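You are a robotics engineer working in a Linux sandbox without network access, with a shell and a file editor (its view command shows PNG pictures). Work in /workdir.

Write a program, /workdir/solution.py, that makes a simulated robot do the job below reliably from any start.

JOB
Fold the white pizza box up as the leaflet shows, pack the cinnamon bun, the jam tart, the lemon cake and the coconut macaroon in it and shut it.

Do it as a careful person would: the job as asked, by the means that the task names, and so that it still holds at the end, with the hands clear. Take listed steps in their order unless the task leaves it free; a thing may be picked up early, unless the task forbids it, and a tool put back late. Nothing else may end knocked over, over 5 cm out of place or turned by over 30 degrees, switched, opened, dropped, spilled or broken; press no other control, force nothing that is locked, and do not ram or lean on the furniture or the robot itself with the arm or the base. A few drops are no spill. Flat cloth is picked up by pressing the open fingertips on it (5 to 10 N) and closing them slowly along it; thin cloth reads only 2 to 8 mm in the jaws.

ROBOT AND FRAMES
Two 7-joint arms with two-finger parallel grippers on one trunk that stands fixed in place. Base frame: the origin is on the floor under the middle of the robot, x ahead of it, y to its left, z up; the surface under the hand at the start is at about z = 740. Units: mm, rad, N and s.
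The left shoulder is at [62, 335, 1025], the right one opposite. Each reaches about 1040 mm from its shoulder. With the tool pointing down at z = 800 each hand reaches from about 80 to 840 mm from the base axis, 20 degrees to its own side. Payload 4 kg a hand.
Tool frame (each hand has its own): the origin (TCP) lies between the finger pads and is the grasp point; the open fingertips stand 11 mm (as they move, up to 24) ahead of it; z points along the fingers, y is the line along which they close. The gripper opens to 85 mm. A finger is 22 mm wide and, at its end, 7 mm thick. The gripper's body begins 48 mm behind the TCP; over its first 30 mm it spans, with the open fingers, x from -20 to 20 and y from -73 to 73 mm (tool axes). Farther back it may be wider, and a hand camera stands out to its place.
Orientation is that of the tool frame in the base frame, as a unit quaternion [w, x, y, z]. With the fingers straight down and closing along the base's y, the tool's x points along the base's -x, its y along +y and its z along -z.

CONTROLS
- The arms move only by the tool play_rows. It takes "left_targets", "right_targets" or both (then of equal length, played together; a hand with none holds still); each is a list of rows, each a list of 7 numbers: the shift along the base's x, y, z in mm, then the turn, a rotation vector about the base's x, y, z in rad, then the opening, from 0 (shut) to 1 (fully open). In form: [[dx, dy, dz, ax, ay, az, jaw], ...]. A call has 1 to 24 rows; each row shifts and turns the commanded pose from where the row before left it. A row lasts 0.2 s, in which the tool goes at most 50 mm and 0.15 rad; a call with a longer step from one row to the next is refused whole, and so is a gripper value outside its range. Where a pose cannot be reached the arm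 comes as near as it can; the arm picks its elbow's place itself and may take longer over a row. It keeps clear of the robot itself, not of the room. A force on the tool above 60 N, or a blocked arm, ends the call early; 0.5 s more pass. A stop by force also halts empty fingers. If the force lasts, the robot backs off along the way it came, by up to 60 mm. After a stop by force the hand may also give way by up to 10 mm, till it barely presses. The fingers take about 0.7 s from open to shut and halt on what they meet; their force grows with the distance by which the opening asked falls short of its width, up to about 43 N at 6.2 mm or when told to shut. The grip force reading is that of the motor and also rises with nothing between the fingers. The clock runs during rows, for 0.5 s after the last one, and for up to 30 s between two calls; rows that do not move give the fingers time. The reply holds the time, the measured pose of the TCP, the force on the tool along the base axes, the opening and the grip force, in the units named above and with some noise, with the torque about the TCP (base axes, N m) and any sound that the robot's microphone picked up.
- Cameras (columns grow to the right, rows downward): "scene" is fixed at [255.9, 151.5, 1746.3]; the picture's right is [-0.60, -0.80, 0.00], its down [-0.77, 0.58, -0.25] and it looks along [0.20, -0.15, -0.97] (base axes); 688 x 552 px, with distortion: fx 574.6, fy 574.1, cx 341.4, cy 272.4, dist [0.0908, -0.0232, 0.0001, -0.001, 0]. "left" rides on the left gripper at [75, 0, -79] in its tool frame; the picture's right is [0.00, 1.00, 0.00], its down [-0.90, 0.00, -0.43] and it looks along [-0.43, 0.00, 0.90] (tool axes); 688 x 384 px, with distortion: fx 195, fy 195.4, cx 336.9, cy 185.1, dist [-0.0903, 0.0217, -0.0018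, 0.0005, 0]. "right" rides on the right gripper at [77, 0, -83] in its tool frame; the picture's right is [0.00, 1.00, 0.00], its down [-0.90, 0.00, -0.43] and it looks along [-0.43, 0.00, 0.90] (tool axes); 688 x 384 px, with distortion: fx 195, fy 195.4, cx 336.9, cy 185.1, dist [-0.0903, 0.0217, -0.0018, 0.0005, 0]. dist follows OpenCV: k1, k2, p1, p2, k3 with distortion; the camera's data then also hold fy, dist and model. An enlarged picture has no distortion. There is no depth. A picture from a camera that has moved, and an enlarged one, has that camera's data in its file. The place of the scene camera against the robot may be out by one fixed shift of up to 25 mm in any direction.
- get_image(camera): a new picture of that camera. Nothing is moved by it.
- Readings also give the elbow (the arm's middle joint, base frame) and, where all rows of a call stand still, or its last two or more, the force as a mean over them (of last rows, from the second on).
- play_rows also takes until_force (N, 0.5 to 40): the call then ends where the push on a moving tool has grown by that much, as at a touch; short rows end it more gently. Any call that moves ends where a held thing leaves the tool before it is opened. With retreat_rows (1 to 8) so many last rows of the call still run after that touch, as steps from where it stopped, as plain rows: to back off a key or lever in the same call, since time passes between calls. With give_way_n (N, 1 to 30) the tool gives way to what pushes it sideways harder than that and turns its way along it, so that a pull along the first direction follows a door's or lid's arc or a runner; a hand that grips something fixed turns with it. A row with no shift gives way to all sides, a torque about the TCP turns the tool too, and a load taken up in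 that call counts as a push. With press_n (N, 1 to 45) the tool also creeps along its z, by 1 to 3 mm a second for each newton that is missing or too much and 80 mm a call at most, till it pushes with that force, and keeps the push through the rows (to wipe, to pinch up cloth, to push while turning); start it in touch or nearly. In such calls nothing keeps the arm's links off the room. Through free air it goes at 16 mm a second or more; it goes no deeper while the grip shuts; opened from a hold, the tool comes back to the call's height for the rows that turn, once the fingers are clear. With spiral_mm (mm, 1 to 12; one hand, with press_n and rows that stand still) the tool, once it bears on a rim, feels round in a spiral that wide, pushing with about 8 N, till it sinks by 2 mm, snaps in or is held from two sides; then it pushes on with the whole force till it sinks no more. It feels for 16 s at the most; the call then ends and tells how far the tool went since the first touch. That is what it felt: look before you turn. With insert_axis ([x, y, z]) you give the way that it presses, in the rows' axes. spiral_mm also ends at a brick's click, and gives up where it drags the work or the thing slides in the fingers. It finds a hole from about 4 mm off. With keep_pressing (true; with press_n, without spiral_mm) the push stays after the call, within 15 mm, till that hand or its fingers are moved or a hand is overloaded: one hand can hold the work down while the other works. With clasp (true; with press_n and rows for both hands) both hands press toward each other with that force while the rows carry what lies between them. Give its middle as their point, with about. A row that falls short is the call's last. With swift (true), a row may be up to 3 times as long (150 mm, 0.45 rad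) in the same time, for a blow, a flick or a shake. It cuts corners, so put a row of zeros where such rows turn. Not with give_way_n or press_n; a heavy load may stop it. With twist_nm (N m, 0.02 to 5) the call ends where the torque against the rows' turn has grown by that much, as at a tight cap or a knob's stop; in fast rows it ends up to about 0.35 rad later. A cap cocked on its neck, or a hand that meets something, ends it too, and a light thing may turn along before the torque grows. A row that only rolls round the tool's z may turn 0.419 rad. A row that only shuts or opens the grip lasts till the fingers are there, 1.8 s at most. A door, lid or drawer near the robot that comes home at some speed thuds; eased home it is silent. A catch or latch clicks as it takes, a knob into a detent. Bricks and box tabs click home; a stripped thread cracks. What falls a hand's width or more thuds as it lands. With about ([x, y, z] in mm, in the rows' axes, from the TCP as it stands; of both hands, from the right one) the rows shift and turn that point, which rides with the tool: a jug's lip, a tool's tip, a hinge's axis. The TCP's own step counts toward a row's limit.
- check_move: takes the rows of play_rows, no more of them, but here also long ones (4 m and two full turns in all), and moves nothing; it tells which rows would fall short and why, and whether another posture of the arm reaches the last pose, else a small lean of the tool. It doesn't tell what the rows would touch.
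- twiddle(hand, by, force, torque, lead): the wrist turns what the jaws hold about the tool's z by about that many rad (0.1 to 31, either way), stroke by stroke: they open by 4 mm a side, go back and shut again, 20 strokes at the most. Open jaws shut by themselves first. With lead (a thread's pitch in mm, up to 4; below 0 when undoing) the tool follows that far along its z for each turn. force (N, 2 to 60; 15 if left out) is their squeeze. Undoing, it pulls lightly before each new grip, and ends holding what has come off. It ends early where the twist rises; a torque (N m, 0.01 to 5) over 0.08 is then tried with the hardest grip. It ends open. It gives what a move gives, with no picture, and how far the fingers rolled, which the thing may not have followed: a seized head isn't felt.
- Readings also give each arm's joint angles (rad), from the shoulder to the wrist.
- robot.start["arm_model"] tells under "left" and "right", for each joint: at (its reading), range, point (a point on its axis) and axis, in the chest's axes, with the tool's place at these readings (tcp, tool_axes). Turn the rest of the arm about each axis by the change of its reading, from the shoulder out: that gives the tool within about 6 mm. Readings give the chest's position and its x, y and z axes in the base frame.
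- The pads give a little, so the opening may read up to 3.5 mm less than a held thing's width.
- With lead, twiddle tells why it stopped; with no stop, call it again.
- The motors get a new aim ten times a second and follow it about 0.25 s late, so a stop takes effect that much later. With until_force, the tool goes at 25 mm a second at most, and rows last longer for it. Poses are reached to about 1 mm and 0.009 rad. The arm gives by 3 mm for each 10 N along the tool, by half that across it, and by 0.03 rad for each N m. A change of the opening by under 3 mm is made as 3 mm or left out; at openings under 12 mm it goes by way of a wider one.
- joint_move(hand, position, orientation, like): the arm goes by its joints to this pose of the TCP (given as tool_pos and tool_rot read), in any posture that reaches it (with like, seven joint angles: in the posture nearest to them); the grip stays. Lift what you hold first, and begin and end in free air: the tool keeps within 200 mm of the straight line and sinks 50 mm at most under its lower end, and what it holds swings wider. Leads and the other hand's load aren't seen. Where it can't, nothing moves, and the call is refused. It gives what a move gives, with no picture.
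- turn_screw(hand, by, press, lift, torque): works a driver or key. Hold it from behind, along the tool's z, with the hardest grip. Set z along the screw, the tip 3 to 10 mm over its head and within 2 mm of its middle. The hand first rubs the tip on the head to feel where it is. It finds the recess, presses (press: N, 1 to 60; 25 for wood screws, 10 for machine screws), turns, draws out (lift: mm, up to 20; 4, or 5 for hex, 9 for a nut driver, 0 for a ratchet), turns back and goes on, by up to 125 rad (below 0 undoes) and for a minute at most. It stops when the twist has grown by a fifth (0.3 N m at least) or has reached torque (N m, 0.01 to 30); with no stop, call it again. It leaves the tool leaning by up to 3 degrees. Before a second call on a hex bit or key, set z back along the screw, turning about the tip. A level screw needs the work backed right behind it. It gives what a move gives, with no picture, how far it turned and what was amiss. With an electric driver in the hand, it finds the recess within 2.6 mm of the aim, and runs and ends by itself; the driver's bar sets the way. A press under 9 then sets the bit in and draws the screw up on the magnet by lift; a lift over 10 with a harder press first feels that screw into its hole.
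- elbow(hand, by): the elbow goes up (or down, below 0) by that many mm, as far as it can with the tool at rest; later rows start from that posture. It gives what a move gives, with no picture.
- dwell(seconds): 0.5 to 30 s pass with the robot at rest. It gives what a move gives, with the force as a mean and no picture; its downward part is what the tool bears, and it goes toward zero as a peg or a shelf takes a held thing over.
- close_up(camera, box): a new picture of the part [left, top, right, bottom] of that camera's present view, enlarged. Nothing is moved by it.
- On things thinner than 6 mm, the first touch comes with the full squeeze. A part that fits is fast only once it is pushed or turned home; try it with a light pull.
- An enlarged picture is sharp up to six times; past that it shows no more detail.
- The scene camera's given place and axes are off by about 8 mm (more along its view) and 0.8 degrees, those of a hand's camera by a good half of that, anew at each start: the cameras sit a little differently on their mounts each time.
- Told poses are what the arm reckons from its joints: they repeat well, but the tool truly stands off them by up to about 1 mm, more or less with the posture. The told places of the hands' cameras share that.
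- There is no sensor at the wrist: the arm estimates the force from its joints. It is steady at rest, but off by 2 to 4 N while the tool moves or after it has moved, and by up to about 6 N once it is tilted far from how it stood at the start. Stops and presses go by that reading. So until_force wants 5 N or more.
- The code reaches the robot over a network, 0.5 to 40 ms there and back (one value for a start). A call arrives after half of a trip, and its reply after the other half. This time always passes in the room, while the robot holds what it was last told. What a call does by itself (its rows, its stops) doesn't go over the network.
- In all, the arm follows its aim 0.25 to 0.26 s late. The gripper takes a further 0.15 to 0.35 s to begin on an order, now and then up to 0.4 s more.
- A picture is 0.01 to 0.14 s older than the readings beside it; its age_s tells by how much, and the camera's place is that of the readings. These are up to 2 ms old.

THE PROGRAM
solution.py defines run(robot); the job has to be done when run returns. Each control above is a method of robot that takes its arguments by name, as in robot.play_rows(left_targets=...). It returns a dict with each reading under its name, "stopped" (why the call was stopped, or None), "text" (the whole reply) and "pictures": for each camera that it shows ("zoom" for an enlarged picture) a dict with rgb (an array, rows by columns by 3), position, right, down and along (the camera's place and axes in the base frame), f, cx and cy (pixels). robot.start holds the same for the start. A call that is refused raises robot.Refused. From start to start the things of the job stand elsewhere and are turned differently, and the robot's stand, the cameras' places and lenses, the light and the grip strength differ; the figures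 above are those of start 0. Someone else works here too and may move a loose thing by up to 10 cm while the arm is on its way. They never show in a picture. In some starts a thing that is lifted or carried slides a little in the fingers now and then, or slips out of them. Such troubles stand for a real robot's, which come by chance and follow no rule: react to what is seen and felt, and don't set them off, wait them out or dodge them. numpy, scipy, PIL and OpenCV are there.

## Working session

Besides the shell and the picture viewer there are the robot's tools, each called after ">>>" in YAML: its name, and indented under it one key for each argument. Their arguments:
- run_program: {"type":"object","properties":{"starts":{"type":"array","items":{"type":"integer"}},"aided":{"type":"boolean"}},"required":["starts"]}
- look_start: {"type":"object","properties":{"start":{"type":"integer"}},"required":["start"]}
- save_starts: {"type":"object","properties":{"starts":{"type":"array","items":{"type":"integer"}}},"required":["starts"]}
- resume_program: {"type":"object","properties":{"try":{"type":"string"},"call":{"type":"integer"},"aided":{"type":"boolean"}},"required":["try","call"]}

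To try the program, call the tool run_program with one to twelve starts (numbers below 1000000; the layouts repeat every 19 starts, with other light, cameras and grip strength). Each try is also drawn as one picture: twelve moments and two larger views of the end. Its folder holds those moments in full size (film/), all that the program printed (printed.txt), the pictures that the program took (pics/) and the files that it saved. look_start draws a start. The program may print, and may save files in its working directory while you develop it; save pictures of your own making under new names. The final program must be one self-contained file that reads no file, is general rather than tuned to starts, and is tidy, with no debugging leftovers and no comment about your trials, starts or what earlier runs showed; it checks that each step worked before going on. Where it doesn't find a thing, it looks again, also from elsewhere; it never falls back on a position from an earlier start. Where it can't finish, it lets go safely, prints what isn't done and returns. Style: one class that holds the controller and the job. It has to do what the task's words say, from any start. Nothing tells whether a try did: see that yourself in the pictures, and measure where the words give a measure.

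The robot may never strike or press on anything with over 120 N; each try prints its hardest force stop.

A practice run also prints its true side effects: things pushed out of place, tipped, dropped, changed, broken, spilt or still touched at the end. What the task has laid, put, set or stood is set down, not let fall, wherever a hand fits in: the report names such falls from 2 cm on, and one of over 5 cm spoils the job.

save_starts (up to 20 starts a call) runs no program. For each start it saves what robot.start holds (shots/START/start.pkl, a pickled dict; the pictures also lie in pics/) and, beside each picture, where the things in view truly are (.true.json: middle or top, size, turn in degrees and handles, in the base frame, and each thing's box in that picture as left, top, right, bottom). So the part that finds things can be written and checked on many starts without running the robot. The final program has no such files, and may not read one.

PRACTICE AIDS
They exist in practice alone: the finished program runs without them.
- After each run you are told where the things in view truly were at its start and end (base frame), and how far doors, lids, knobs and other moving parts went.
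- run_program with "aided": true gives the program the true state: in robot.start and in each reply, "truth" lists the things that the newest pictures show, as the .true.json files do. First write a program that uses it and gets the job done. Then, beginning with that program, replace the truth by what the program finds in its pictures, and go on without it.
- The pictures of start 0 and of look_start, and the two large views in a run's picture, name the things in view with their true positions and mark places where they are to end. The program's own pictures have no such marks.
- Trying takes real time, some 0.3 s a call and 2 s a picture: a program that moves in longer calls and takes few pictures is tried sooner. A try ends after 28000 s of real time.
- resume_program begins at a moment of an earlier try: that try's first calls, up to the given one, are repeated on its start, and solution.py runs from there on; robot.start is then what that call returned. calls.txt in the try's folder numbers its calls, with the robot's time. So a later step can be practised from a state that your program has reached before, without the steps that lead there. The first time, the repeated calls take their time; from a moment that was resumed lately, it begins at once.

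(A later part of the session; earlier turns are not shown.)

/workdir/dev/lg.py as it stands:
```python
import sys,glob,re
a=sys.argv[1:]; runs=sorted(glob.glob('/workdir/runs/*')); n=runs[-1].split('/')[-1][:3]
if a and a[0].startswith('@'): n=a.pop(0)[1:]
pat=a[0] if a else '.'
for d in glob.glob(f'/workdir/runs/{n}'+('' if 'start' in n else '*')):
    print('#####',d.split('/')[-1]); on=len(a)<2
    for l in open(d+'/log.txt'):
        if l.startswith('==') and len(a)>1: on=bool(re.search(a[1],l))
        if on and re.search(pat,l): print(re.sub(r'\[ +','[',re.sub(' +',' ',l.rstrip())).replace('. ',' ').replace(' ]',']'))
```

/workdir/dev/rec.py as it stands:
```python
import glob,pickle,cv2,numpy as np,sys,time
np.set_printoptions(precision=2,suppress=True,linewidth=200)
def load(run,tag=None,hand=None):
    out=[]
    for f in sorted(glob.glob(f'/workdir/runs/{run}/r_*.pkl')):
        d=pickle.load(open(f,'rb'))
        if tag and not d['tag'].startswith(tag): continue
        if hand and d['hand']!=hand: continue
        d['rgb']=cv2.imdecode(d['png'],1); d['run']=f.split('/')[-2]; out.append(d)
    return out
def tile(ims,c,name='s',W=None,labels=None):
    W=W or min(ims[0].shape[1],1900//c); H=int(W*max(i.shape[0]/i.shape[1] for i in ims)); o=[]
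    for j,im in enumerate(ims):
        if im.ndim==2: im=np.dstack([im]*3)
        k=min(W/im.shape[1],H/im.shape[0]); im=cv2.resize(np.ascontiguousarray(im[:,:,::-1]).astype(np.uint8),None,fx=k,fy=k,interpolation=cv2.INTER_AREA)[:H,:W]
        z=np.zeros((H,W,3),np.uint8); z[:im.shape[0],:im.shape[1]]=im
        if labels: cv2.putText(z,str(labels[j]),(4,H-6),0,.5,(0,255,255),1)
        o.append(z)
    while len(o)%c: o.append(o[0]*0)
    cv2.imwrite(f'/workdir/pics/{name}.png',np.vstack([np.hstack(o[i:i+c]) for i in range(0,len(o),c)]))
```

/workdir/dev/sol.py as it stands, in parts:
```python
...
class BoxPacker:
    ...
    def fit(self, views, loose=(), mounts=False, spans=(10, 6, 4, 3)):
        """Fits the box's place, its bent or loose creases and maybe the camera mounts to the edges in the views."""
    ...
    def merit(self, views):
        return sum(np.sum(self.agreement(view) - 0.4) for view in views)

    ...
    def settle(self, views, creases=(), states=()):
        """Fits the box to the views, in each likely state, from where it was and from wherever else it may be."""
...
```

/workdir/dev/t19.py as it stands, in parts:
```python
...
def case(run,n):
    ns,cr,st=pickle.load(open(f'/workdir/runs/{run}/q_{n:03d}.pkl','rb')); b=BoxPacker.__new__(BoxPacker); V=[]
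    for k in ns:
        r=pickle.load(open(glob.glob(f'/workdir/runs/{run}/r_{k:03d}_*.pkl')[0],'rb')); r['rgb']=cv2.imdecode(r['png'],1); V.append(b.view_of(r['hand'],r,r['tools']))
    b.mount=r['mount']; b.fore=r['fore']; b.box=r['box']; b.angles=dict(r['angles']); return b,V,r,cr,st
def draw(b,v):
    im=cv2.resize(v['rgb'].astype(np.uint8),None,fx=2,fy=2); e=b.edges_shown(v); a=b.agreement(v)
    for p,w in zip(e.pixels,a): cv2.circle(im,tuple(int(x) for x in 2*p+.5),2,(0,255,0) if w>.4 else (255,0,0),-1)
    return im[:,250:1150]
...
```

```bash
cd /workdir && python3 dev/lg.py "FAILED|BAD| ! .*(stopped|reach|thud)|cage|^real|refused| end " | cut -c1-200
```

```text
##### 090_start3002
86 see stand_up 0.83 mv0 nS=109 nBE=-6 nS=109 err(-0.5,0.6,-0.0) nS+14 nFE+22 nBE+36 BAD
134 see fold_ears 0.82 mv0 nBE=1 nS=109 err(-0.6,0.2,0.0) nS+14 nFE+36 nBE+43 BAD
141 see fold_ears 0.81 mv1 nBE=103 nS=108 err(-0.5,0.2,-0.0) nS+18 nFE+36 nBE+7 BAD
168 see fold_ears 0.76 mv0 nFE=-11 nS=109 err(-0.4,-0.4,0.1) nS+18 nFE+31 nBE+7 BAD
175 see fold_ears 0.77 mv0 nFE=89 nS=109 err(-0.3,-0.3,0.0) nS+17 nFE+2 nBE+7 BAD
238 cage l[-40.1 -74.4 14.3] P[-6 -4 -3] w19.0/26.2 box(-0.5,-0.6,-0.1) WT84 IW81
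240 cage l[-42.8 -76.1 22.9] P[-1 -4 0] w15.6/22.5 box(-0.5,-0.7,-0.1) WT79 IW89
242 cage l[-44.4 -76.8 15] P[-2 -4 -5] w13.9/17.9 box(-0.5,-0.6,-0.1) WT72 IW100
244 cage l[-42.9 -78.5 23.5] P[-2 -3 -2] w9.9/14.4 box(-0.3,-0.8,-0.3) WT69 IW109
 ! 404 play_rows ['pack_all', 'pack', 'pick'] ["stopped in row 14 (left hand): the force on the tool changed by as much as was asked; the commanded pose now lies on the row's line, as far along as the
 ! 431 play_rows ['pack_all', 'pack', 'pick'] ["stopped in row 15 (left hand): the force on the tool changed by as much as was asked; the commanded pose now lies on the row's line, as far along as the
 ! 443 play_rows ['pack', 'set_down', 'lower'] ['stopped in row 8 (left hand): the held thing left the tool; the commanded pose is now the measured one']
 ! 460 play_rows ['pack_all', 'pack', 'pick'] ["stopped in row 15 (left hand): the force on the tool changed by as much as was asked; the commanded pose now lies on the row's line, as far along as the
 ! 487 play_rows ['pack_all', 'pack', 'pick'] ["stopped in row 15 (left hand): the force on the tool changed by as much as was asked; the commanded pose now lies on the row's line, as far along as the
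 ! 489 play_rows ['pack', 'pick', 'grip'] ['stopped in row 3 (left hand): the held thing left the tool; the commanded pose is now the measured one']
526 end box(0.7,-1.1,0.3) nBE93
real 1365 sim 932.1
##### 090_start3004
 ! 224 play_rows ['stages', 'fold_front', 'roll_inner'] ['stopped in row 6 (left hand): the held thing left the tool; the commanded pose is now the measured one']
 ! 229 play_rows ['stages', 'fold_front', 'roll_inner'] ['stopped in row 4 (left hand): the held thing left the tool; the commanded pose is now the measured one']
237 cage l[-42.9 -77.7 14.3] P[-6 0 -2] w9.2/16.8 box(0.8,0.6,-0.2) WT72 IW109
 ! 395 play_rows ['pack_all', 'pack', 'pick'] ["stopped in row 15 (left hand): the force on the tool changed by as much as was asked; the commanded pose now lies on the row's line, as far along as the
 ! 422 play_rows ['pack_all', 'pack', 'pick'] ["stopped in row 15 (left hand): the force on the tool changed by as much as was asked; the commanded pose now lies on the row's line, as far along as the
 ! 449 play_rows ['pack_all', 'pack', 'pick'] ["stopped in row 15 (left hand): the force on the tool changed by as much as was asked; the commanded pose now lies on the row's line, as far along as the
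 ! 476 play_rows ['pack_all', 'pack', 'pick'] ["stopped in row 14 (left hand): the force on the tool changed by as much as was asked; the commanded pose now lies on the row's line, as far along as the
513 end box(1.3,-2.1,0.1)
real 1354 sim 885.9
##### 090_start3003
 ! 231 play_rows ['stages', 'fold_front', 'roll_inner'] ['stopped in row 4 (left hand): the held thing left the tool; the commanded pose is now the measured one']
 ! 235 play_rows ['stages', 'fold_front', 'roll_inner'] ['stopped in row 4 (left hand): the held thing left the tool; the commanded pose is now the measured one']
243 cage l[-43.6 -75.2 15.9] P[-5 -2 -3] w16.4/25.9 box(0.6,0.3,-0.3) WT77 IW91
245 cage l[-44.9 -77.1 24.6] P[-3 -3 0] w13.3/17.8 box(0.6,0.1,-0.3) WT73 IW99
247 cage l[-46.3 -78.6 13.3] P[-1 -2 -2] w9.2/13.7 box(0.5,-0.2,-0.3) WT71 IW109
 ! 406 play_rows ['pack_all', 'pack', 'pick'] ["stopped in row 15 (left hand): the force on the tool changed by as much as was asked; the commanded pose now lies on the row's line, as far along as the
 ! 433 play_rows ['pack_all', 'pack', 'pick'] ["stopped in row 14 (left hand): the force on the tool changed by as much as was asked; the commanded pose now lies on the row's line, as far along as the
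 ! 436 play_rows ['pack_all', 'pack', 'pick'] ['stopped in row 1 (left hand): the held thing left the tool; the commanded pose is now the measured one']
 ! 462 play_rows ['pack_all', 'pack', 'pick'] ["stopped in row 15 (left hand): the force on the tool changed by as much as was asked; the commanded pose now lies on the row's line, as far along as the
 ! 489 play_rows ['pack_all', 'pack', 'pick'] ["stopped in row 14 (left hand): the force on the tool changed by as much as was asked; the commanded pose now lies on the row's line, as far along as the
 ! 501 play_rows ['pack', 'set_down', 'lower'] ["stopped in row 8 (left hand): the force on the tool changed by as much as was asked; the commanded pose now lies on the row's line, as far along as the
526 end box(1.2,-0.2,-0.0) BW88 LID91 fBE92
real 1387 sim 941.2
##### 090_start3006
 ! 225 play_rows ['stages', 'fold_front', 'roll_inner'] ['stopped in row 4 (left hand): the held thing left the tool; the commanded pose is now the measured one']
234 cage l[-43.6 -76.3 15.8] P[-4 0 -5] w13.3/19.9 box(0.4,0.3,-0.1) WT71 IW102
236 cage l[-45.5 -78.1 23.5] P[0 -1 0] w9.8/9.9 box(0.4,0.3,-0.1) IW109
 ! 394 play_rows ['pack_all', 'pack', 'pick'] ["stopped in row 15 (left hand): the force on the tool changed by as much as was asked; the commanded pose now lies on the row's line, as far along as the
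 ! 421 play_rows ['pack_all', 'pack', 'pick'] ["stopped in row 15 (left hand): the force on the tool changed by as much as was asked; the commanded pose now lies on the row's line, as far along as the
 ! 457 play_rows ['pack_all', 'pack', 'pick'] ["stopped in row 15 (left hand): the force on the tool changed by as much as was asked; the commanded pose now lies on the row's line, as far along as the
 ! 484 play_rows ['pack_all', 'pack', 'pick'] ["stopped in row 14 (left hand): the force on the tool changed by as much as was asked; the commanded pose now lies on the row's line, as far along as the
521 end box(1.7,-0.2,0.3)
real 1331 sim 911.4
##### 090_start3010
110 see stand_up 0.84 mv13 nS=99 nBE=-4 nS=99 err(1.0,1.1,0.2) nS-38 nFE-14 nBE+2 BAD
133 see stand_up 0.80 mv1 nS=109 nBE=-8 nS=109 err(0.1,1.1,0.1) nS+15 nFE+21 nBE+34 BAD
181 see fold_ears 0.79 mv2 nBE=1 nS=109 err(0.5,0.7,0.1) nS+16 nFE+34 nBE+42 BAD
188 see fold_ears 0.76 mv6 nBE=86 nS=108 err(0.2,0.4,0.0) nS+15 nFE+34 nBE-19 BAD
195 see fold_ears 0.77 mv1 nBE=86 nS=110 err(0.2,0.7,0.1) nS+17 nFE+34 nBE-21 BAD
215 see fold_ears 0.77 mv1 nFE=-1 nS=109 err(-0.2,-0.9,0.2) nS+17 nFE+40 nBE-20 BAD
222 see fold_ears 0.79 mv1 nFE=93 nS=108 err(-0.5,-0.6,0.2) nS+18 nFE+5 nBE-17 BAD
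 ! 286 play_rows ['stages', 'fold_front', 'roll_inner'] ['stopped in row 2 (left hand): the held thing left the tool; the commanded pose is now the measured one']
 ! 287 play_rows ['roll_inner'] ['stopped in row 4 (left hand): the held thing left the tool; the commanded pose is now the measured one']
296 cage l[-42.4 -75.9 15.5] P[-4 1 -2] w14.0/23.1 box(-0.2,0.5,-0.2) WT73 IW99
298 cage l[-45.3 -78.2 24] P[0 1 1] w9.2/13.5 box(-0.2,0.4,-0.2) WT71 IW109
 ! 473 play_rows ['pack_all', 'pack', 'pick'] ["stopped in row 15 (left hand): the force on the tool changed by as much as was asked; the commanded pose now lies on the row's line, as far along as the
 ! 476 play_rows ['pack_all', 'pack', 'pick'] ['stopped in row 1 (left hand): the held thing left the tool; the commanded pose is now the measured one']
 ! 502 play_rows ['pack_all', 'pack', 'pick'] ["stopped in row 15 (left hand): the force on the tool changed by as much as was asked; the commanded pose now lies on the row's line, as far along as the
 ! 529 play_rows ['pack_all', 'pack', 'pick'] ["stopped in row 15 (left hand): the force on the tool changed by as much as was asked; the commanded pose now lies on the row's line, as far along as the
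 ! 556 play_rows ['pack_all', 'pack', 'pick'] ["stopped in row 15 (left hand): the force on the tool changed by as much as was asked; the commanded pose now lies on the row's line, as far along as the
593 end box(1.3,-0.7,-0.1)
real 1503 sim 1008.2
##### 090_start3008
231 cage l[-44.1 -76.8 14.1] P[-5 1 -5] w14.3/29.6 box(0.4,0.3,0.0) WT73 IW99
233 cage l[-47 -79 22.8] P[-1 2 0] w9.2/22.6 box(0.4,0.2,0.0) WT71 IW109
 ! 393 play_rows ['pack_all', 'pack', 'pick'] ["stopped in row 15 (left hand): the force on the tool changed by as much as was asked; the commanded pose now lies on the row's line, as far along as the
 ! 420 play_rows ['pack_all', 'pack', 'pick'] ["stopped in row 15 (left hand): the force on the tool changed by as much as was asked; the commanded pose now lies on the row's line, as far along as the
 ! 447 play_rows ['pack_all', 'pack', 'pick'] ["stopped in row 15 (left hand): the force on the tool changed by as much as was asked; the commanded pose now lies on the row's line, as far along as the
 ! 474 play_rows ['pack_all', 'pack', 'pick'] ["stopped in row 15 (left hand): the force on the tool changed by as much as was asked; the commanded pose now lies on the row's line, as far along as the
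511 end box(0.8,-0.5,-0.4)
real 1395 sim 904.1
##### 090_start3011
232 cage l[-45.2 -78.5 13.8] P[-4 1 -4] w9.1/18.9 box(0.4,-0.3,0.1) WT71 IW109
393 see hold 0.54 mv7 err(-2.4,1.2,-1.7) FL-7 BAD
 ! 423 play_rows ['pack_all', 'pack', 'pick'] ["stopped in row 14 (left hand): the force on the tool changed by as much as was asked; the commanded pose now lies on the row's line, as far along as the
 ! 450 play_rows ['pack_all', 'pack', 'pick'] ["stopped in row 14 (left hand): the force on the tool changed by as much as was asked; the commanded pose now lies on the row's line, as far along as the
 ! 477 play_rows ['pack_all', 'pack', 'pick'] ["stopped in row 15 (left hand): the force on the tool changed by as much as was asked; the commanded pose now lies on the row's line, as far along as the
 ! 504 play_rows ['pack_all', 'pack', 'pick'] ["stopped in row 15 (left hand): the force on the tool changed by as much as was asked; the commanded pose now lies on the row's line, as far along as the
 ! 506 play_rows ['pack', 'pick', 'grip'] ['stopped in row 3 (left hand): the held thing left the tool; the commanded pose is now the measured one']
543 end box(0.9,-1.0,0.3) FL88 nBE91 fBE92
real 1458 sim 945.0
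##### 090_start3007
240 cage l[-42.9 -78 11.4] P[-4 0 -4] w9.2/14.0 box(-0.4,0.0,-0.1) WT71 IW109
 ! 398 play_rows ['pack_all', 'pack', 'pick'] ["stopped in row 15 (left hand): the force on the tool changed by as much as was asked; the commanded pose now lies on the row's line, as far along as the
 ! 425 play_rows ['pack_all', 'pack', 'pick'] ["stopped in row 15 (left hand): the force on the tool changed by as much as was asked; the commanded pose now lies on the row's line, as far along as the
 ! 427 play_rows ['pack', 'pick', 'grip'] ['stopped in row 3 (left hand): the held thing left the tool; the commanded pose is now the measured one']
 ! 454 play_rows ['pack_all', 'pack', 'pick'] ["stopped in row 15 (left hand): the force on the tool changed by as much as was asked; the commanded pose now lies on the row's line, as far along as the
 ! 481 play_rows ['pack_all', 'pack', 'pick'] ["stopped in row 14 (left hand): the force on the tool changed by as much as was asked; the commanded pose now lies on the row's line, as far along as the
 ! 493 play_rows ['pack', 'set_down', 'lower'] ['stopped in row 8 (left hand): the held thing left the tool; the commanded pose is now the measured one']
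520 end box(1.8,-0.5,0.2) FL88
real 1427 sim 910.5
##### 090_start3009
231 cage l[-42.4 -75.5 14.7] P[-6 -3 -4] w14.8/29.3 box(-0.3,0.3,0.1) WT74 IW98
233 cage l[-45 -78.2 21.9] P[2 -1 1] w9.6/22.7 box(-0.3,0.3,0.1) WT81 IW100
 ! 391 play_rows ['pack_all', 'pack', 'pick'] ["stopped in row 14 (left hand): the force on the tool changed by as much as was asked; the commanded pose now lies on the row's line, as far along as the
 ! 427 play_rows ['pack_all', 'pack', 'pick'] ["stopped in row 15 (left hand): the force on the tool changed by as much as was asked; the commanded pose now lies on the row's line, as far along as the
 ! 454 play_rows ['pack_all', 'pack', 'pick'] ["stopped in row 15 (left hand): the force on the tool changed by as much as was asked; the commanded pose now lies on the row's line, as far along as the
 ! 456 play_rows ['pack', 'pick', 'grip'] ['stopped in row 3 (left hand): the held thing left the tool; the commanded pose is now the measured one']
 ! 483 play_rows ['pack_all', 'pack', 'pick'] ["stopped in row 15 (left hand): the force on the tool changed by as much as was asked; the commanded pose now lies on the row's line, as far along as the
520 end box(0.1,-0.3,-0.1) fBE92
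real 1377 sim 908.4
##### 090_start3005
 ! 239 play_rows ['stages', 'fold_front', 'roll_inner'] ['stopped in row 7 (left hand): the held thing left the tool; the commanded pose is now the measured one']
249 cage l[-40.6 -72.9 15.3] P[-7 -5 -3] w19.9/25.5 box(-0.7,-0.2,-0.3) WT87 IW76
251 cage l[-44.4 -75 23.2] P[-2 -5 1] w16.4/21.6 box(-0.7,-0.3,-0.3) WT82 IW83
253 cage l[-45.4 -74.5 17] P[-2 -5 -4] w17.2/25.7 box(-0.7,-0.3,-0.3) WT80 IW87
255 cage l[-44.1 -75.9 23.1] P[0 -5 2] w14.5/20.9 box(-0.7,-0.4,-0.3) WT76 IW94
257 cage l[-45.8 -76.1 15.7] P[-1 -4 -2] w14.1/16.0 box(-0.7,-0.4,-0.3) WT72 IW100
259 cage l[-45.2 -78.3 23.7] P[-1 -1 3] w9.7/16.3 box(-0.7,-0.4,-0.3) WT80
 ! 420 play_rows ['pack_all', 'pack', 'pick'] ["stopped in row 14 (left hand): the force on the tool changed by as much as was asked; the commanded pose now lies on the row's line, as far along as the
 ! 447 play_rows ['pack_all', 'pack', 'pick'] ["stopped in row 15 (left hand): the force on the tool changed by as much as was asked; the commanded pose now lies on the row's line, as far along as the
 ! 474 play_rows ['pack_all', 'pack', 'pick'] ["stopped in row 15 (left hand): the force on the tool changed by as much as was asked; the commanded pose now lies on the row's line, as far along as the
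 ! 476 play_rows ['pack', 'pick', 'grip'] ['stopped in row 3 (left hand): the held thing left the tool; the commanded pose is now the measured one']
 ! 503 play_rows ['pack_all', 'pack', 'pick'] ["stopped in row 15 (left hand): the force on the tool changed by as much as was asked; the commanded pose now lies on the row's line, as far along as the
540 end box(1.6,-0.4,0.2) LID92 fBE91
real 1651 sim 957.6
```

```bash
cd /workdir && cp dev/final_083.py solution.py; cat dev/show.py; echo ----; cat dev/sweep2.py; ls -t dev | head -12; nproc
```

```text
import sys,glob,cv2,numpy as np,os
d=sorted(glob.glob('/workdir/runs/*'))[-1]
a=sys.argv[1:]
if a and a[0].startswith('@'): d=glob.glob('/workdir/runs/'+a[0][1:]+'*')[0]; a=a[1:]
print(d)
if os.path.exists(d+'/log.txt') and 'q' not in a:
    import re; print(re.sub(r'\[ +','[',re.sub(' +',' ',open(d+'/log.txt').read())))
if os.path.exists('/workdir/pics/s.png'): os.remove('/workdir/pics/s.png')
fs=sorted(glob.glob(d+'/v_*.png'))
if fs:
    n=len(fs); c=1 if n==1 else 2 if n in(2,4) else 3 if n<=9 else 4; W=min(688,1500//c); H=int(W*max(cv2.imread(f).shape[0]/cv2.imread(f).shape[1] for f in fs)); ims=[]
    for f in fs:
        im=cv2.imread(f); k=min(W/im.shape[1],H/im.shape[0]); im=cv2.resize(im,None,fx=k,fy=k,interpolation=cv2.INTER_AREA)[:H,:W]
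        o=np.zeros((H,W,3),np.uint8); o[:im.shape[0],:im.shape[1]]=im; cv2.putText(o,os.path.basename(f)[2:-4],(5,18),0,.6,(0,0,255),2); ims.append(o)
    while len(ims)%c: ims.append(ims[0]*0)
    cv2.imwrite('/workdir/pics/s.png',np.vstack([np.hstack(ims[i:i+c]) for i in range(0,len(ims),c)]))
----
class D(Aid):
    def trial(s,hand,name,y,skew,dip,lean,force=10.5):
        panel=PANELS[name]; out=unit(panel.way); hinge=np.array([panel.hinge[0],y,0]); opening=56
        pad=s.edge_grip(hand,hinge+panel.length*out,panel.way,opening)[1]
        f=lambda a: -np.degrees([a[:,0]@out,a[2,0]])
        axes=min([turn(r*out)@down(BACK+k,lean,panel.way) for r in np.arange(-8,8,.25) for k in (skew,-skew)],key=lambda a:np.abs(f(a)-(skew,dip)).sum())
        at=lambda r,h,push=(0,0,0): s.pose(hand,hinge+r*out+h*UP,axes,opening,pad,push)
        R=panel.length; g=-5*UP
        s.move(hand,at(R+8,12),at(R+8,8),step=10)
        s.move(hand,at(R+8,0,g),at(R,0,g),at(R-2,0,g-8*out),step=4)
        for _ in range(2):
            g[2]=min(g[2],s.push(hand)[2]); s.trim({hand:g-force*out,s.holder:force/4*out-32*UP})
        res='.'; way=1; turns=0
        for k in range(30):
            c=s.tip(hand)+axes@pad-hinge; a=azimuth_of((c@out,c[2])); along,under=slope(panel.way,a); N=-s.push(hand)@along
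            if N<.35*force or c@along<R-9 or a-s.tang()[name]>4: res=f'X{k}@{a:.0f}'; break
            if a>12 and way>0 or a<8 and way<0: way=-way; turns+=1
            if turns>2: break
            st=s.give(hand,s.aim[hand].place,.7*(N-force)*along)-s.axes@slope(panel.way,a+3*way)[1]*4*way
            s.move(hand,s.aim[hand]._replace(place=s.aim[hand].place+st),step=3)
        s.move(hand,at(c@out,c[2]+1),at(R+10,14),step=15)
        s.box=s.tbox()
        return res
def run(robot):
    s=D(robot); t=s.state['time_s']
    run,n,name,y=('048_start18',38,('side',-1),5) if t<100 else ('048_start73',90,('side',1),5) if t<300 else ('048_start45',394,('wing',1),203)
    s.restore(run,n); s.look(s.aft)
    for lean in (12,7):
        for sk,dp in ((0,0),(1.5,1),(2.5,2),(4,1),(4,3),(1,2.5)):
            s.say('R',lean,sk,dp,[s.trial(s.aft,name,y,sk*g,dp*g,lean) for g in (1,-1,1,-1)],s.box,s.tang()[name])
sol.py
e2.py
probe.py
ends.py
final_083.py
final.py
sides.py
final_077.py
e1.py
t19.py
t18.py
t17.py
2
```

```bash
cd /workdir && grep -l "q_" dev/*.py; cat dev/lib.py | head -50; for f in $(grep -l "q_" dev/t*.py | tail -2); do echo "--- $f"; cat $f; done
```

```text
dev/aid.py
dev/t12.py
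dev/t19.py
import numpy as np, cv2, pickle, time
from scipy.spatial.transform import Rotation as Rot
np.set_printoptions(precision=1,suppress=True,linewidth=200)
rad=np.radians
UP=np.array([0,0,1.])
def rotv(v): return cv2.Rodrigues(np.asarray(v,float))[0]
def logr(R): return Rot.from_matrix(R).as_rotvec()
def reach(w): return np.sqrt(57.5**2-(w/2-5.7)**2)-33.0
def down(az,lean=0,to=0):
    """fingers down, camera side at azimuth az; wrist leaned by lean toward azimuth to (deg)"""
    a=rad(az); R=np.array([[np.cos(a),np.sin(a),0],[np.sin(a),-np.cos(a),0],[0,0,-1.]])
    return rotv(rad(lean)*np.array([-np.sin(rad(to)),np.cos(rad(to)),0]))@R
SHORT={'right side':'RS','left side':'LS','right front ear':'RFE','left front ear':'LFE','right back ear':'RBE','left back ear':'LBE','front wall':'FW','wall top':'WT','inner wall':'IW','back wall':'BW','lid':'LID','right lid wing':'RW','left lid wing':'LW','lid flap':'FL'}
def proj(p,P):
    d=np.asarray(P,float)-p['position']; z=d@p['along']; x=d@p['right']/z; y=d@p['down']/z
    k=p.get('dist',np.zeros(5)); r=x*x+y*y; s=1+k[0]*r+k[1]*r*r
    return np.stack([p['cx']+p['f']*(x*s+2*k[2]*x*y+k[3]*(r+2*x*x)),p['cy']+p.get('fy',p['f'])*(y*s+k[2]*(r+2*y*y)+2*k[3]*x*y)],-1)
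class Dev:
    def __init__(s,robot):
        s.robot=robot; s.st=robot.start; s.T={}; s.ang={}; s.f=open('log.txt','w'); s.t0=time.time(); s.n=0
        s.scene=robot.start.get('pictures',{}).get('scene')
        if 'left_tool_pos' not in s.st: s.call('dwell',seconds=0.5)
        s.note(s.st); s.aim={}
        for h in('left','right'): s.aim[h]=(*s.meas(h),float(np.clip(s.st[h+'_opening'],0,85)))
        s.frame(); s.hist={}; s.pre={}
        if s.st['time_s']>0.01:
            import glob
            h=pickle.load(open(glob.glob(f'/workdir/runs/{RES[0]}*/hist.pkl')[0],'rb')); s.__dict__.update([v for v in h.values() if v['n']<=RES[1]][-1]); s.n=RES[1]; s.note(s.st)
    def key(s): return s.n
    def keep(s):
        s.hist[s.key()]=dict(H=getattr(s,'H',None),aim=dict(s.aim),n=s.n,o=s.o.copy(),B=s.B.copy(),yaw=s.yaw,scene=s.scene and {k:v for k,v in s.scene.items() if k!='rgb'}); pickle.dump(s.hist,open('hist.pkl','wb'))
    def note(s,r):
        s.fresh=set()
        for t in r.get('truth',[]):
            s.T[t['name']]=t; k=SHORT.get(t['name'][16:])
            if k: s.ang[k]=t['now']; s.fresh.add(k)
    def frame(s):
        b=s.T['white pizza box']; s.yaw=b['yaw']
        if 'LID' in s.fresh and s.ang.get('BW',99)<10:
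            d=np.array(s.T['white pizza box lid']['centre'])-b['centre']; s.yaw+=np.clip((np.degrees(np.arctan2(d[1],d[0]))-90-s.yaw+180)%360-180,-.5,.5)
        s.B=rotv([0,0,rad(s.yaw)]); s.o=np.array([*b['centre'][:2],740.])
    def call(s,name,**k):
        s.n+=1; r=getattr(s.robot,name)(**k); s.note(r)
        if 'left_tool_pos' in r: s.st=r
        ex=[l for l in r['text'].split('\n') if not l.startswith(('left_','right_','chest','time_s','stops so far')) and 'of its own' not in l and 'joints allow' not in l and l!='taken']
        if ex: print('   !',name,ex,file=s.f)
        return r
    def meas(s,h): return np.array(s.st[h+'_tool_pos']),Rot.from_quat(np.roll(s.st[h+'_tool_rot'],-1)).as_matrix()
    def P(s,p,R,w=0,off=(0,0,0)):
        R=s.B@R; return (s.o+s.B@np.array(p,float)-R@(np.array(off)+[0,0,reach(w)]),R,w)
--- dev/t12.py
# regression of settle: t12.py runglob [who-regex] ; env V=variant code
from t3 import *
import os,re,multiprocessing as mp
def one(f):
    d=os.path.dirname(f); ns,cr,states=pickle.load(open(f,'rb')); R=[]
    for n in ns:
        r=pickle.load(open(glob.glob(f'{d}/r_{n:03d}_*.pkl')[0],'rb')); r['rgb']=cv2.imdecode(r['png'],1); R.append(r)
    r=R[-1]; s=fake(r); S=r['self']; s.mount=S['mount']; s.box=S['box'].copy(); s.angles=dict(S['angles'])
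    return s,R,[V(x) for x in R],cr,states
def job(f):
    ns,cr,states=pickle.load(open(f,'rb'))
    if not re.search(PAT,' '.join(SH[k] for k in cr) or '-'): return
    s,R,W,cr,states=one(f); r=R[-1]
    if 'tbox' not in r: return
    L=dict(s=s,cr=cr,states=states); exec(os.environ.get('V',''),globals(),L); cr=L['cr']; states=L['states']
    t=time.process_time(); ok=s.settle(W,cr,states); t=time.process_time()-t; e=s.box-r['tbox']; A={k:r['tang'][k] for k in r['fresh']}
    if 'top' in A and 'inner' in A: A['inner']+=A['top']-s.angles['top']
    er={SH[k]:(round(s.angles[k]),round(s.angles[k]-A[k])) for k in cr if k in A}
    return f[14:-4],ok,round(s.share(W),2),round(np.linalg.norm(e[:2]),1),round(wrapped(e[2]),1),er,t
PAT=sys.argv[2] if len(sys.argv)>2 else '.'
if __name__=='__main__':
    cv2.setNumThreads(1)
    O=[o for o in mp.Pool(os.cpu_count()).map(job,sorted(glob.glob(f'/workdir/runs/{sys.argv[1]}/q_*.pkl')),1) if o]
    for o in O:
        if not o[1] or o[3]>3.5 or abs(o[4])>1.5 or any(abs(v[1])>5 for v in o[5].values()): print(*o[:6])
    print(len(O),'mean pos',np.mean([o[3] for o in O]).round(2),'median ang',np.median([abs(v[1]) for o in O for v in o[5].values()] or [0]),'t',np.mean([o[6] for o in O]).round(1))
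--- dev/t19.py
import sys; sys.path.insert(0,'/workdir/dev')
from rec import *
from sol import *
def case(run,n):
    ns,cr,st=pickle.load(open(f'/workdir/runs/{run}/q_{n:03d}.pkl','rb')); b=BoxPacker.__new__(BoxPacker); V=[]
    for k in ns:
        r=pickle.load(open(glob.glob(f'/workdir/runs/{run}/r_{k:03d}_*.pkl')[0],'rb')); r['rgb']=cv2.imdecode(r['png'],1); V.append(b.view_of(r['hand'],r,r['tools']))
    b.mount=r['mount']; b.fore=r['fore']; b.box=r['box']; b.angles=dict(r['angles']); return b,V,r,cr,st
def draw(b,v):
    im=cv2.resize(v['rgb'].astype(np.uint8),None,fx=2,fy=2); e=b.edges_shown(v); a=b.agreement(v)
    for p,w in zip(e.pixels,a): cv2.circle(im,tuple(int(x) for x in 2*p+.5),2,(0,255,0) if w>.4 else (255,0,0),-1)
    return im[:,250:1150]
if __name__=='__main__':
    ims=[]
    for run,n in (('072_start84',78),('072_start45',251)):
        b,V,r,cr,st=case(run,n); b.settle(V,cr,st); print([b.merit([v]) for v in V],b.box); k=int(n==78); ims+=[draw(b,V[k])]
        b.box=r['tbox']; b.angles.update(r['tang']); print([b.merit([v]) for v in V],b.box); b.fit(V,cr,spans=(4,3)); print([b.merit([v]) for v in V],b.box); ims+=[draw(b,V[k])]
    tile(ims,2,W=700)
```

```bash
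cd /workdir && cat > dev/t20.py <<'E'
from t19 import *
ims=[]
for run,n in (('090_start3002',86),('090_start3010',110),('090_start3010',133)):
    b,V,r,cr,st=case(run,n); print(cr,{k:round(b.angles[k]) for k in cr}); b.settle(V,cr,st); print('got',[round(b.merit([v])) for v in V],{k:round(b.angles[k]) for k in cr}); ims+=[draw(b,v) for v in V]
    b.box=r['tbox']; b.angles.update(r['tang']); b.fit(V,cr,spans=(4,3)); print('true',[round(b.merit([v])) for v in V],{k:round(b.angles[k]) for k in cr}); ims+=[draw(b,V[1])]
tile(ims,3,W=640)
E
cd dev && python3 t20.py; cd ..; python3 dev/lg.py @090_start3010 . fold_sides | tail -24 | cut -c1-190
```

```text
(('side', 1), ('back ear', 1), ('side', 1)) {('side', 1): 95, ('back ear', 1): -20}
got [29, 104] {('side', 1): 109, ('back ear', 1): -6}
true [45, 116] {('side', 1): 94, ('back ear', 1): -43}
(('side', 1), ('back ear', 1), ('side', 1)) {('side', 1): 90, ('back ear', 1): -20}
got [38, 102] {('side', 1): 99, ('back ear', 1): -4}
true [63, 114] {('side', 1): 137, ('back ear', 1): -7}
(('side', 1), ('back ear', 1), ('side', 1)) {('side', 1): 95, ('back ear', 1): -20}
got [32, 96] {('side', 1): 109, ('back ear', 1): -8}
true [55, 116] {('side', 1): 93, ('back ear', 1): -42}
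70 see stand_up 0.96 mv0 err(0.0,1.2,0.2)
74 push l[3.8 -31.6 7.2] P[0 1 -22] r[90.3 4.8 2.5] P[-13 -1 -6] w68.8/8.5 box(-0.7,-1.1,0.1) nS2
 |1 r47 N13 T-5 |2 r45 N9 T1 |7 r44 N11 T3 |12 r43 N10 T5 |18 r42 N11 T6 |24 r42 N10 T7 |49 r35 N-2 T0
83 see lift_edge 0.96 mv8 err(0.2,0.9,0.2)
86 see stand_up 0.96 mv0 err(0.6,1.3,0.0)
90 push l[7.6 -32.2 7.3] P[-2 1 -24] r[90.4 4.8 1.6] P[-9 0 -5] w68.4/7.3 box(-0.6,-1.1,-0.0) nS4
 |4 r47 N9 T-4 |4 r47 N8 T1 |9 r46 N9 T3 |14 r46 N7 T5 |19 r45 N7 T5 |24 r45 N6 T6 |35 r45 N9 T6 |45 r45 N9 T7 |58 r44 N5 T5
101 see lift_edge 0.92 mv4 err(0.0,1.0,0.1)
104 bent r[46.6 2.9 24.5] P[-5 3 -11] box(-11.3,-8.7,8.1) nS138 nFE-6 nBE-6
110 see stand_up 0.84 mv13 nS=99 nBE=-4 nS=99 err(1.0,1.1,0.2) nS-38 nFE-14 nBE+2 BAD
115 slid [651 -272.1 171.5] [541 -232.1 192] r[178.8 21.8 20.1] P[1 1 2] w2.9/26.4 box(114.5,-25.3,20.6) nS90 nFE-1 nBE-1
118 see slide_box 0.71 mv1 err(-0.3,1.3,0.0) nS+5
121 see hold 0.82 mv2 err(0.6,-0.2,0.1)
124 hold l[2.1 -28.8 6.5] P[1 -4 -26] box(-0.8,0.5,-0.0) nS82
127 bent r[49.4 4.5 24.5] P[-14 -2 -28] box(-0.8,0.4,-0.1) nS148 nFE-28 nBE-28
133 see stand_up 0.80 mv1 nS=109 nBE=-8 nS=109 err(0.1,1.1,0.1) nS+15 nFE+21 nBE+34 BAD
136 see stand_up 0.81 mv0 err(0.3,1.0,0.0) nS+15 nFE+34 nBE+34
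140 push l[2.6 -30.3 6.4] P[-3 2 -30] r[-90.8 4.8 2.2] P[13 -1 -4] w68.0/6.8 box(-0.1,-1.1,-0.1) nS94 nFE-42 nBE-42
 |-1 r47 N13 T-4 |-1 r47 N12 T-1 |3 r47 N13 T1 |7 r47 N13 T4 |12 r47 N10 T7 |17 r47 N11 T8 |22 r47 N10 T7 |33 r47 N8 T6 |42 r47 N11 T6 |51 r47 N10 T7 |61 r47 N10 T6
153 see lift_edge 0.62 mv0 err(0.1,1.0,0.1) nS+15 nFE+34 nBE+34
156 bent r[-52 6.4 26.3] P[15 2 -9] box(1.2,-0.2,-0.6) fS143 fFE-15 fBE-14
162 see stand_up 0.74 mv2 fS=85 fBE=-13 fS=85 err(0.7,1.3,0.0) nS+16 nFE+34 nBE+34 fFE-7
165 bent r[-48.8 5.8 24.9] P[8 1 -20] box(-0.5,-0.6,-0.1) fS148 fFE-30 fBE-30
171 see stand_up 0.73 mv0 fS=94 fBE=-41 fS=94 err(0.5,0.9,0.1) nS+16 nFE+34 nBE+34 fFE+20
```

View /workdir/pics/s.png

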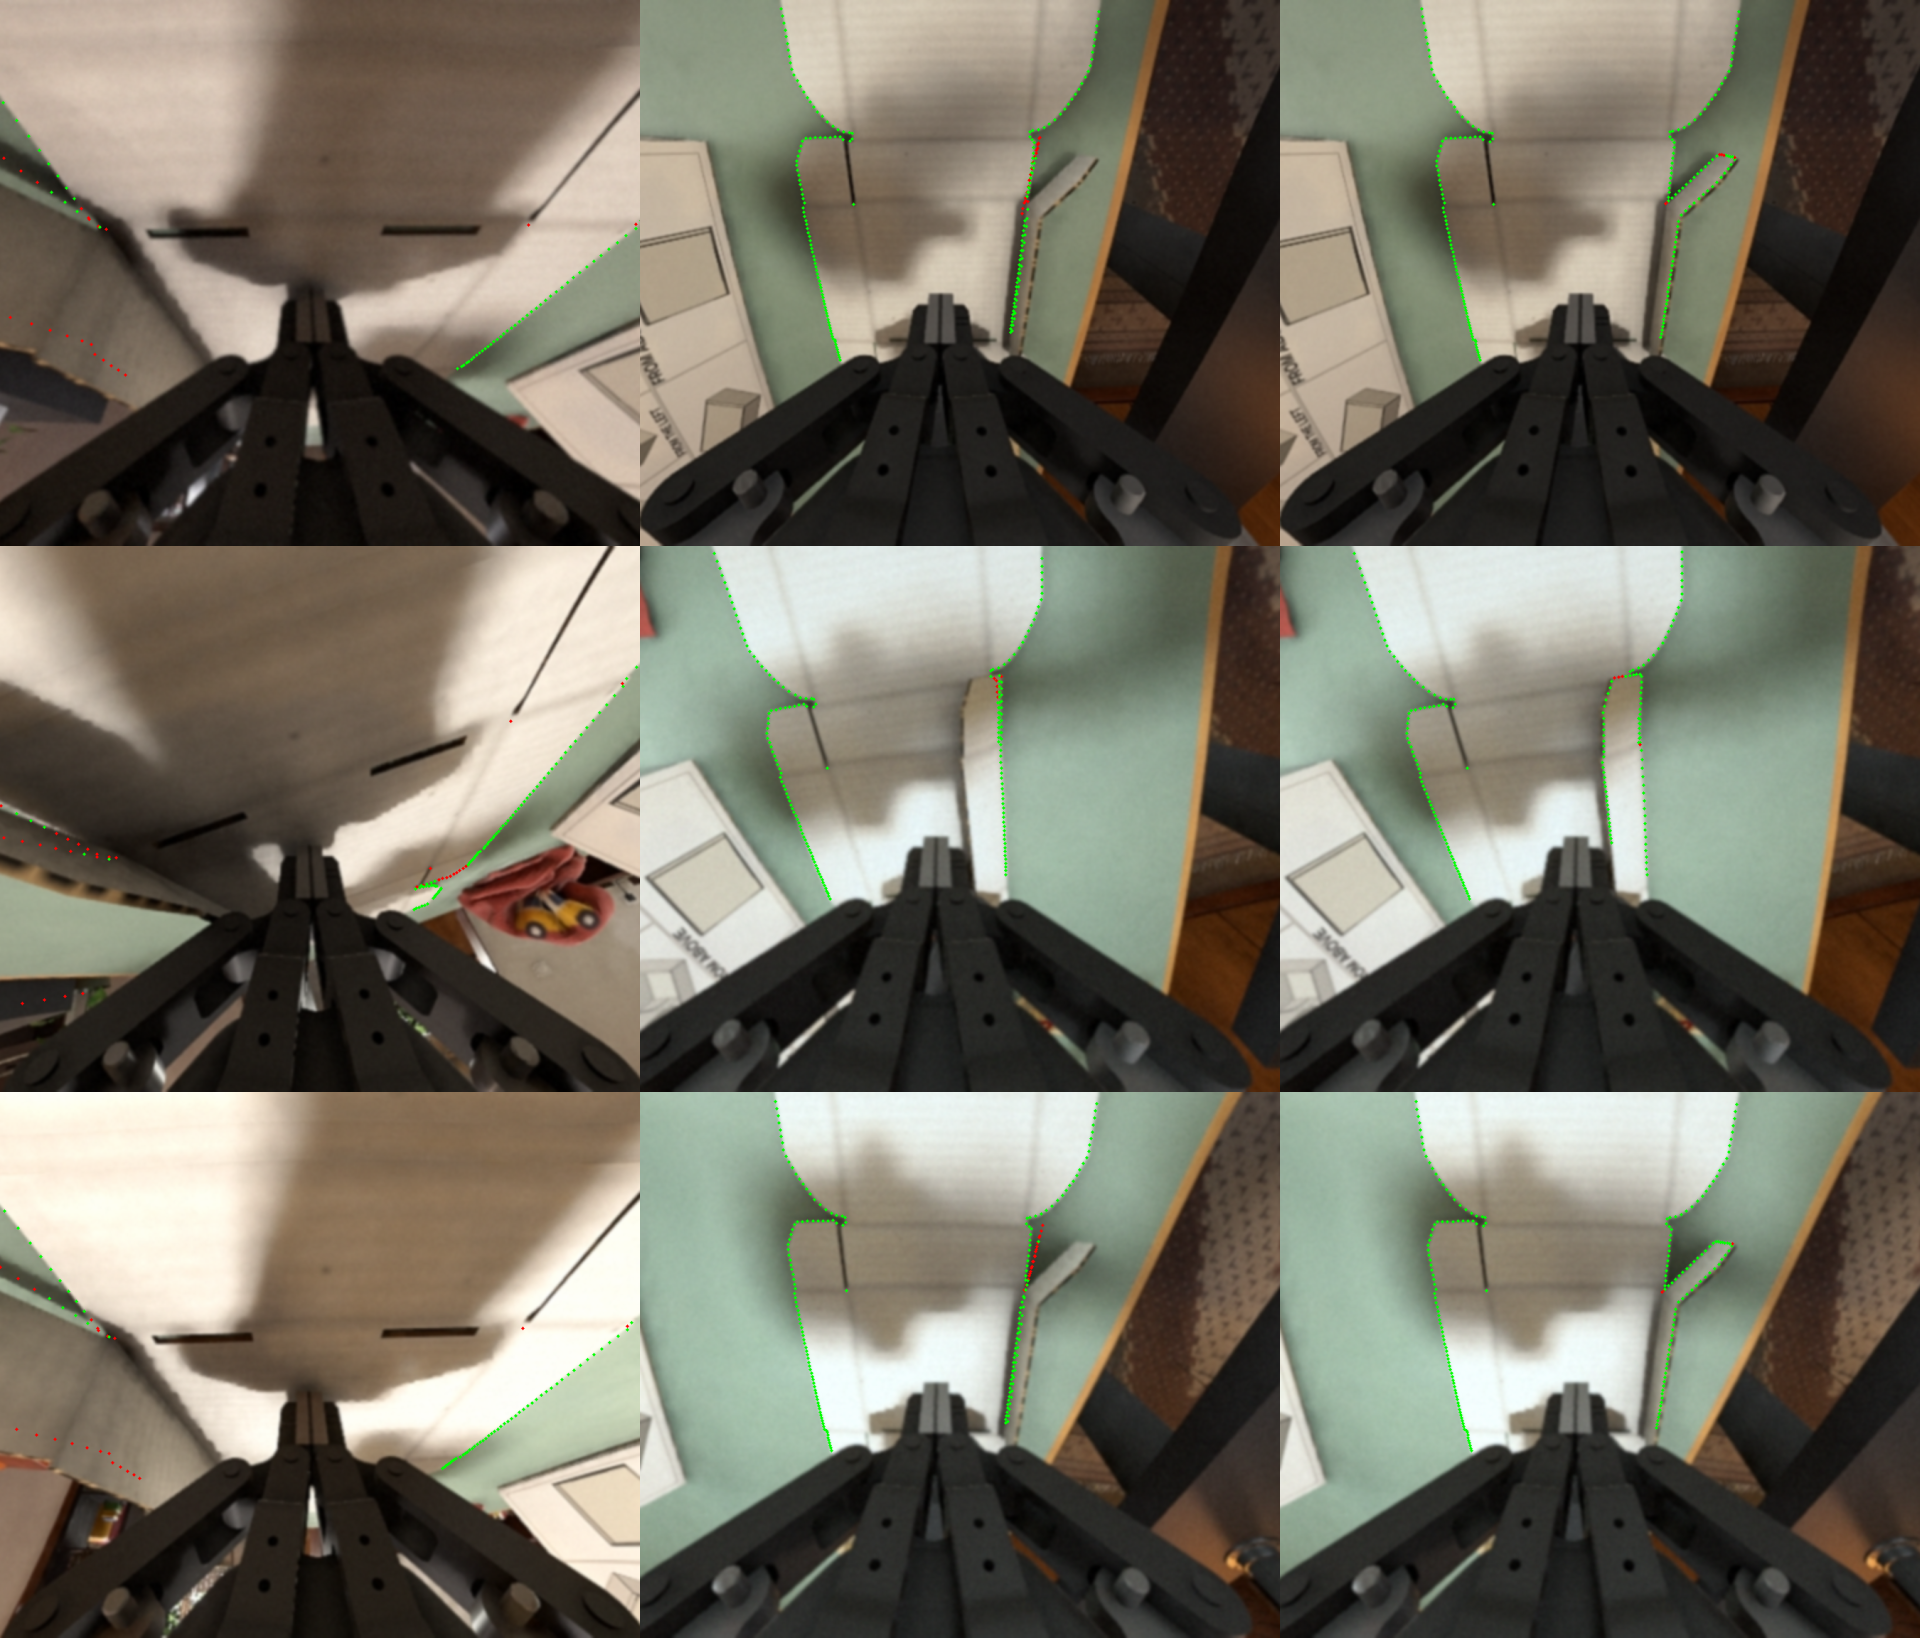

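```bash
cd /workdir/dev && echo old; python3 t12.py '0[89][02]_*' '^.S .BE .S$'; echo new; V="states=[{**s.angles,('back ear',cr[0][1]):-15.,('front ear',cr[0][1]):-15.},{**s.angles,('back ear',cr[0][1]):-42.,('front ear',cr[0][1]):-42.}]" python3 t12.py '0[89][02]_*' '^.S .BE .S$'
```

```text
old
newmultiprocessing.pool.RemoteTraceback: 
"""
Traceback (most recent call last):
  File "/workdir/dev/t12.py", line 19, in job
    return f[14:-4],ok,round(s.share(W),2),round(np.linalg.norm(e[:2]),1),round(wrapped(e[2]),1),er,t
                                                                                ^^^^^^^
NameError: name 'wrapped' is not defined
"""

The above exception was the direct cause of the following exception:

Traceback (most recent call last):
  File "/workdir/dev/t12.py", line 23, in <module>
    O=[o for o in mp.Pool(os.cpu_count()).map(job,sorted(glob.glob(f'/workdir/runs/{sys.argv[1]}/q_*.pkl')),1) if o]
                  ~~~~~~~~~~~~~~~~~~~~~~~~~~~^^^^^^^^^^^^^^^^^^^^^^^^^^^^^^^^^^^^^^^^^^^^^^^^^^^^^^^^^^^^^^^^^
NameError: name 'wrapped' is not defined
multiprocessing.pool.RemoteTraceback: 
"""
Traceback (most recent call last):
  File "/workdir/dev/t12.py", line 19, in job
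    return f[14:-4],ok,round(s.share(W),2),round(np.linalg.norm(e[:2]),1),round(wrapped(e[2]),1),er,t
                                                                                ^^^^^^^
NameError: name 'wrapped' is not defined
"""

The above exception was the direct cause of the following exception:

Traceback (most recent call last):
  File "/workdir/dev/t12.py", line 23, in <module>
    O=[o for o in mp.Pool(os.cpu_count()).map(job,sorted(glob.glob(f'/workdir/runs/{sys.argv[1]}/q_*.pkl')),1) if o]
                  ~~~~~~~~~~~~~~~~~~~~~~~~~~~^^^^^^^^^^^^^^^^^^^^^^^^^^^^^^^^^^^^^^^^^^^^^^^^^^^^^^^^^^^^^^^^^
NameError: name 'wrapped' is not defined
```

```bash
cd /workdir && python3 dev/lg.py @090_start3011 . fold_lid | tail -22 | cut -c1-170; python3 dev/lg.py @090_start3009 "wide|zoom|close|hover|placed" pack_all | sed -n 1,22p | cut -c1-120
```

```text
 |1 r40 N10 T-11 |2 r40 N9 T-0 |7 r40 N10 T2 |12 r40 N8 T4 |18 r40 N7 T6 |33 r33 N0 T1
331 see lift_edge 0.87 mv1 err(-0.7,0.8,-0.1)
334 see stand_up 0.84 mv1 err(-0.3,1.0,-0.0)
338 push l[-2.7 169.5 8.1] P[1 6 -24] r[78.3 205 2.7] P[-12 0 -9] w68.0/8.4 box(0.3,-1.0,0.0 tilt1) nW2
 |1 r39 N12 T-9 |2 r38 N11 T0 |8 r37 N10 T0 |15 r36 N11 T6 |21 r35 N11 T7 |30 r35 N11 T8 |44 r36 N11 T6 |56 r37 N13 T8
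348 see lift_edge 0.80 mv4 err(-1.0,1.0,-0.2)
351 bent r[48.3 206 15.2] P[-4 0 -2] box(-1.9,0.0,0.8 tilt2) nW159
357 see stand_up 0.88 mv3 nW=94 nW=94 err(-0.6,1.3,-0.1)
360 see stand_up 0.82 mv0 err(-0.3,1.1,-0.0)
364 push l[-2.2 169.5 8.2] P[-3 2 -24] r[-78.4 205.3 2] P[10 1 -10] w68.4/8.3 box(0.1,-1.1,-0.1 tilt2) nW93
 |-2 r39 N10 T-10 |-1 r38 N14 T-2 |2 r37 N12 T2 |8 r37 N12 T5 |13 r37 N11 T5 |19 r37 N12 T5 |27 r37 N9 T6 |39 r38 N11 T6 |51 r38 N10 T6 |63 r38 N10 T7
376 see lift_edge 0.74 mv0 err(-0.2,0.5,-0.1)
379 bent r[-45.4 205.6 14.1] P[4 2 -4] box(0.2,-0.5,0.1 tilt2) fW166
385 see stand_up 0.78 mv1 fW=98 fW=98 err(-0.5,1.5,-0.1)
388 see take_end 0.80 mv0 FL=63 err(-0.4,1.0,0.0) FL+2
390 pinch r[-0.2 288.4 12.6] P[0 7 -2] w3.2/34.8 box(-0.0,0.8,0.1 tilt3) FL69 fW98
393 see hold 0.54 mv7 err(-2.4,1.2,-1.7) FL-7 BAD
396 hold l[-2.7 -20.3 7.4] P[0 -4 -24] box(2.7,-1.3,1.7) LID-2
397 hoist l[-2.2 -20.1 7.5] P[0 -4 -24] r[1.7 178.7 184.9] P[-4 4 6] w3.2/34.3 box(3.7,-14.8,0.8) LID5 FL57
403 see fold_lid 0.74 mv3 BW=10 err(-0.4,0.8,-0.1)
405 creased r[0.2 34.5 175] P[-1 0 -1] box(0.6,-34.6,0.0) LID22 FL62
410 see fold_lid 0.68 mv1 BW=44 LID=7 err(-0.1,0.3,-0.2)
##### 090_start3009
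383 wide cinnamon bun 0.93 [-20.1 -434.6] err[-2.9 0.6]
384 zoom cinnamon bun 0.74 [-20.1 -434.6] err[-2.9 0.6]
387 close cinnamon bun 0.96 [-16.9 -434.2] err[0.2 1]
390 hover cinnamon bun 0.89 [-17.7 -433.1] err[-0.6 2.2]
403 placed l[-27.4 29.2 4.9] P[-1 0 0] w47.2/1.6 box(0.4,0.4,0.1)
408 close cinnamon bun 0.97 [-28 29.] err[-0.3 0.6]
410 wide jam tart 0.75 [11.5 -356.5] err[0.6 -2.2]
411 zoom jam tart 0.79 [12 -353.5] err[1.2 0.8]
414 close jam tart 0.84 [10.9 -354.3] err[0 0.]
417 hover jam tart -0.20 [9.5 -340.8] err[47.9 56.8]
419 wide jam tart 0.99 [-39 -398.] err[-0.6 -0.4]
420 zoom jam tart 0.98 [-38.8 -397] err[-0.4 0.6]
423 close jam tart 0.87 [-38.8 -397] err[-0.4 0.6]
426 hover jam tart 0.98 [-36.1 -398.6] err[2.4 -1]
439 placed l[27.8 -27 6.2] P[-1 -1 -1] w46.4/2.2 box(0.3,-0.5,-0.0)
444 close jam tart 0.95 [28 -27.] err[0.1 -0.3]
446 wide lemon cake 0.96 [-98.6 -405.3] err[-0.8 1.2]
447 zoom lemon cake 0.96 [-98.6 -405.3] err[-0.8 1.2]
450 close lemon cake 0.97 [-98.6 -405.3] err[-0.8 1.2]
453 hover lemon cake 0.92 [-97.4 -404.5] err[0.4 2]
468 placed l[28.5 28.7 4.4] P[0 0 -1] w44.9/1.0 box(0.6,-0.1,0.0)
```

```bash
cd /workdir/dev && cat > t21.py <<'E'
from t19 import *
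import multiprocessing as mp
def job(f):
    run,n=f.split('/')[-2],int(f[-7:-4]); cr=pickle.load(open(f,'rb'))[1]
    if len(cr)!=3: return
    o=[run,n]
    for A in ((),(-15.,-42.)):
        b,V,r,cr,st=case(run,n); sd=cr[0][1]
        b.settle(V,cr,[{**b.angles,('back ear',sd):a,('front ear',sd):a} for a in A])
        o.append([round(b.angles[k]-r['tang'][k]) for k in cr[:2]])
    return o+[[round(r['tang'][k]) for k in cr[:2]]]
if __name__=='__main__':
    cv2.setNumThreads(1)
    O=[o for o in mp.Pool(2).map(job,sorted(glob.glob('/workdir/runs/0[89][02]_*/q_*.pkl')),1) if o]
    for o in O:
        if max(abs(o[2][0]),abs(o[3][0]))>2 or max(abs(o[2][1]),abs(o[3][1]))>5: print(o)
    print(len(O),sorted(o[4][1] for o in O))
E
python3 t21.py
```

```text
['082_start1003', 131, [14, 37], [0, 0], [95, -42]]
['082_start1015', 78, [-27, -1], [-27, -1], [129, -11]]
['082_start84', 91, [-31, 4], [-31, 4], [136, -7]]
['090_start3002', 86, [14, 36], [-1, -1], [95, -42]]
['090_start3010', 110, [-38, 2], [-38, 2], [137, -6]]
['090_start3010', 133, [15, 34], [0, 0], [94, -42]]
62 [-43, -42, -42, -42, -42, -42, -42, -42, -42, -42, -42, -42, -41, -41, -41, -41, -40, -40, -40, -40, -40, -40, -40, -40, -40, -40, -40, -40, -39, -39, -24, -18, -17, -17, -16, -16, -15, -15, -15, -14, -14, -14, -12, -12, -12, -12, -12, -12, -12, -12, -12, -12, -12, -12, -11, -11, -11, -11, -10, -9, -7, -6]
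```

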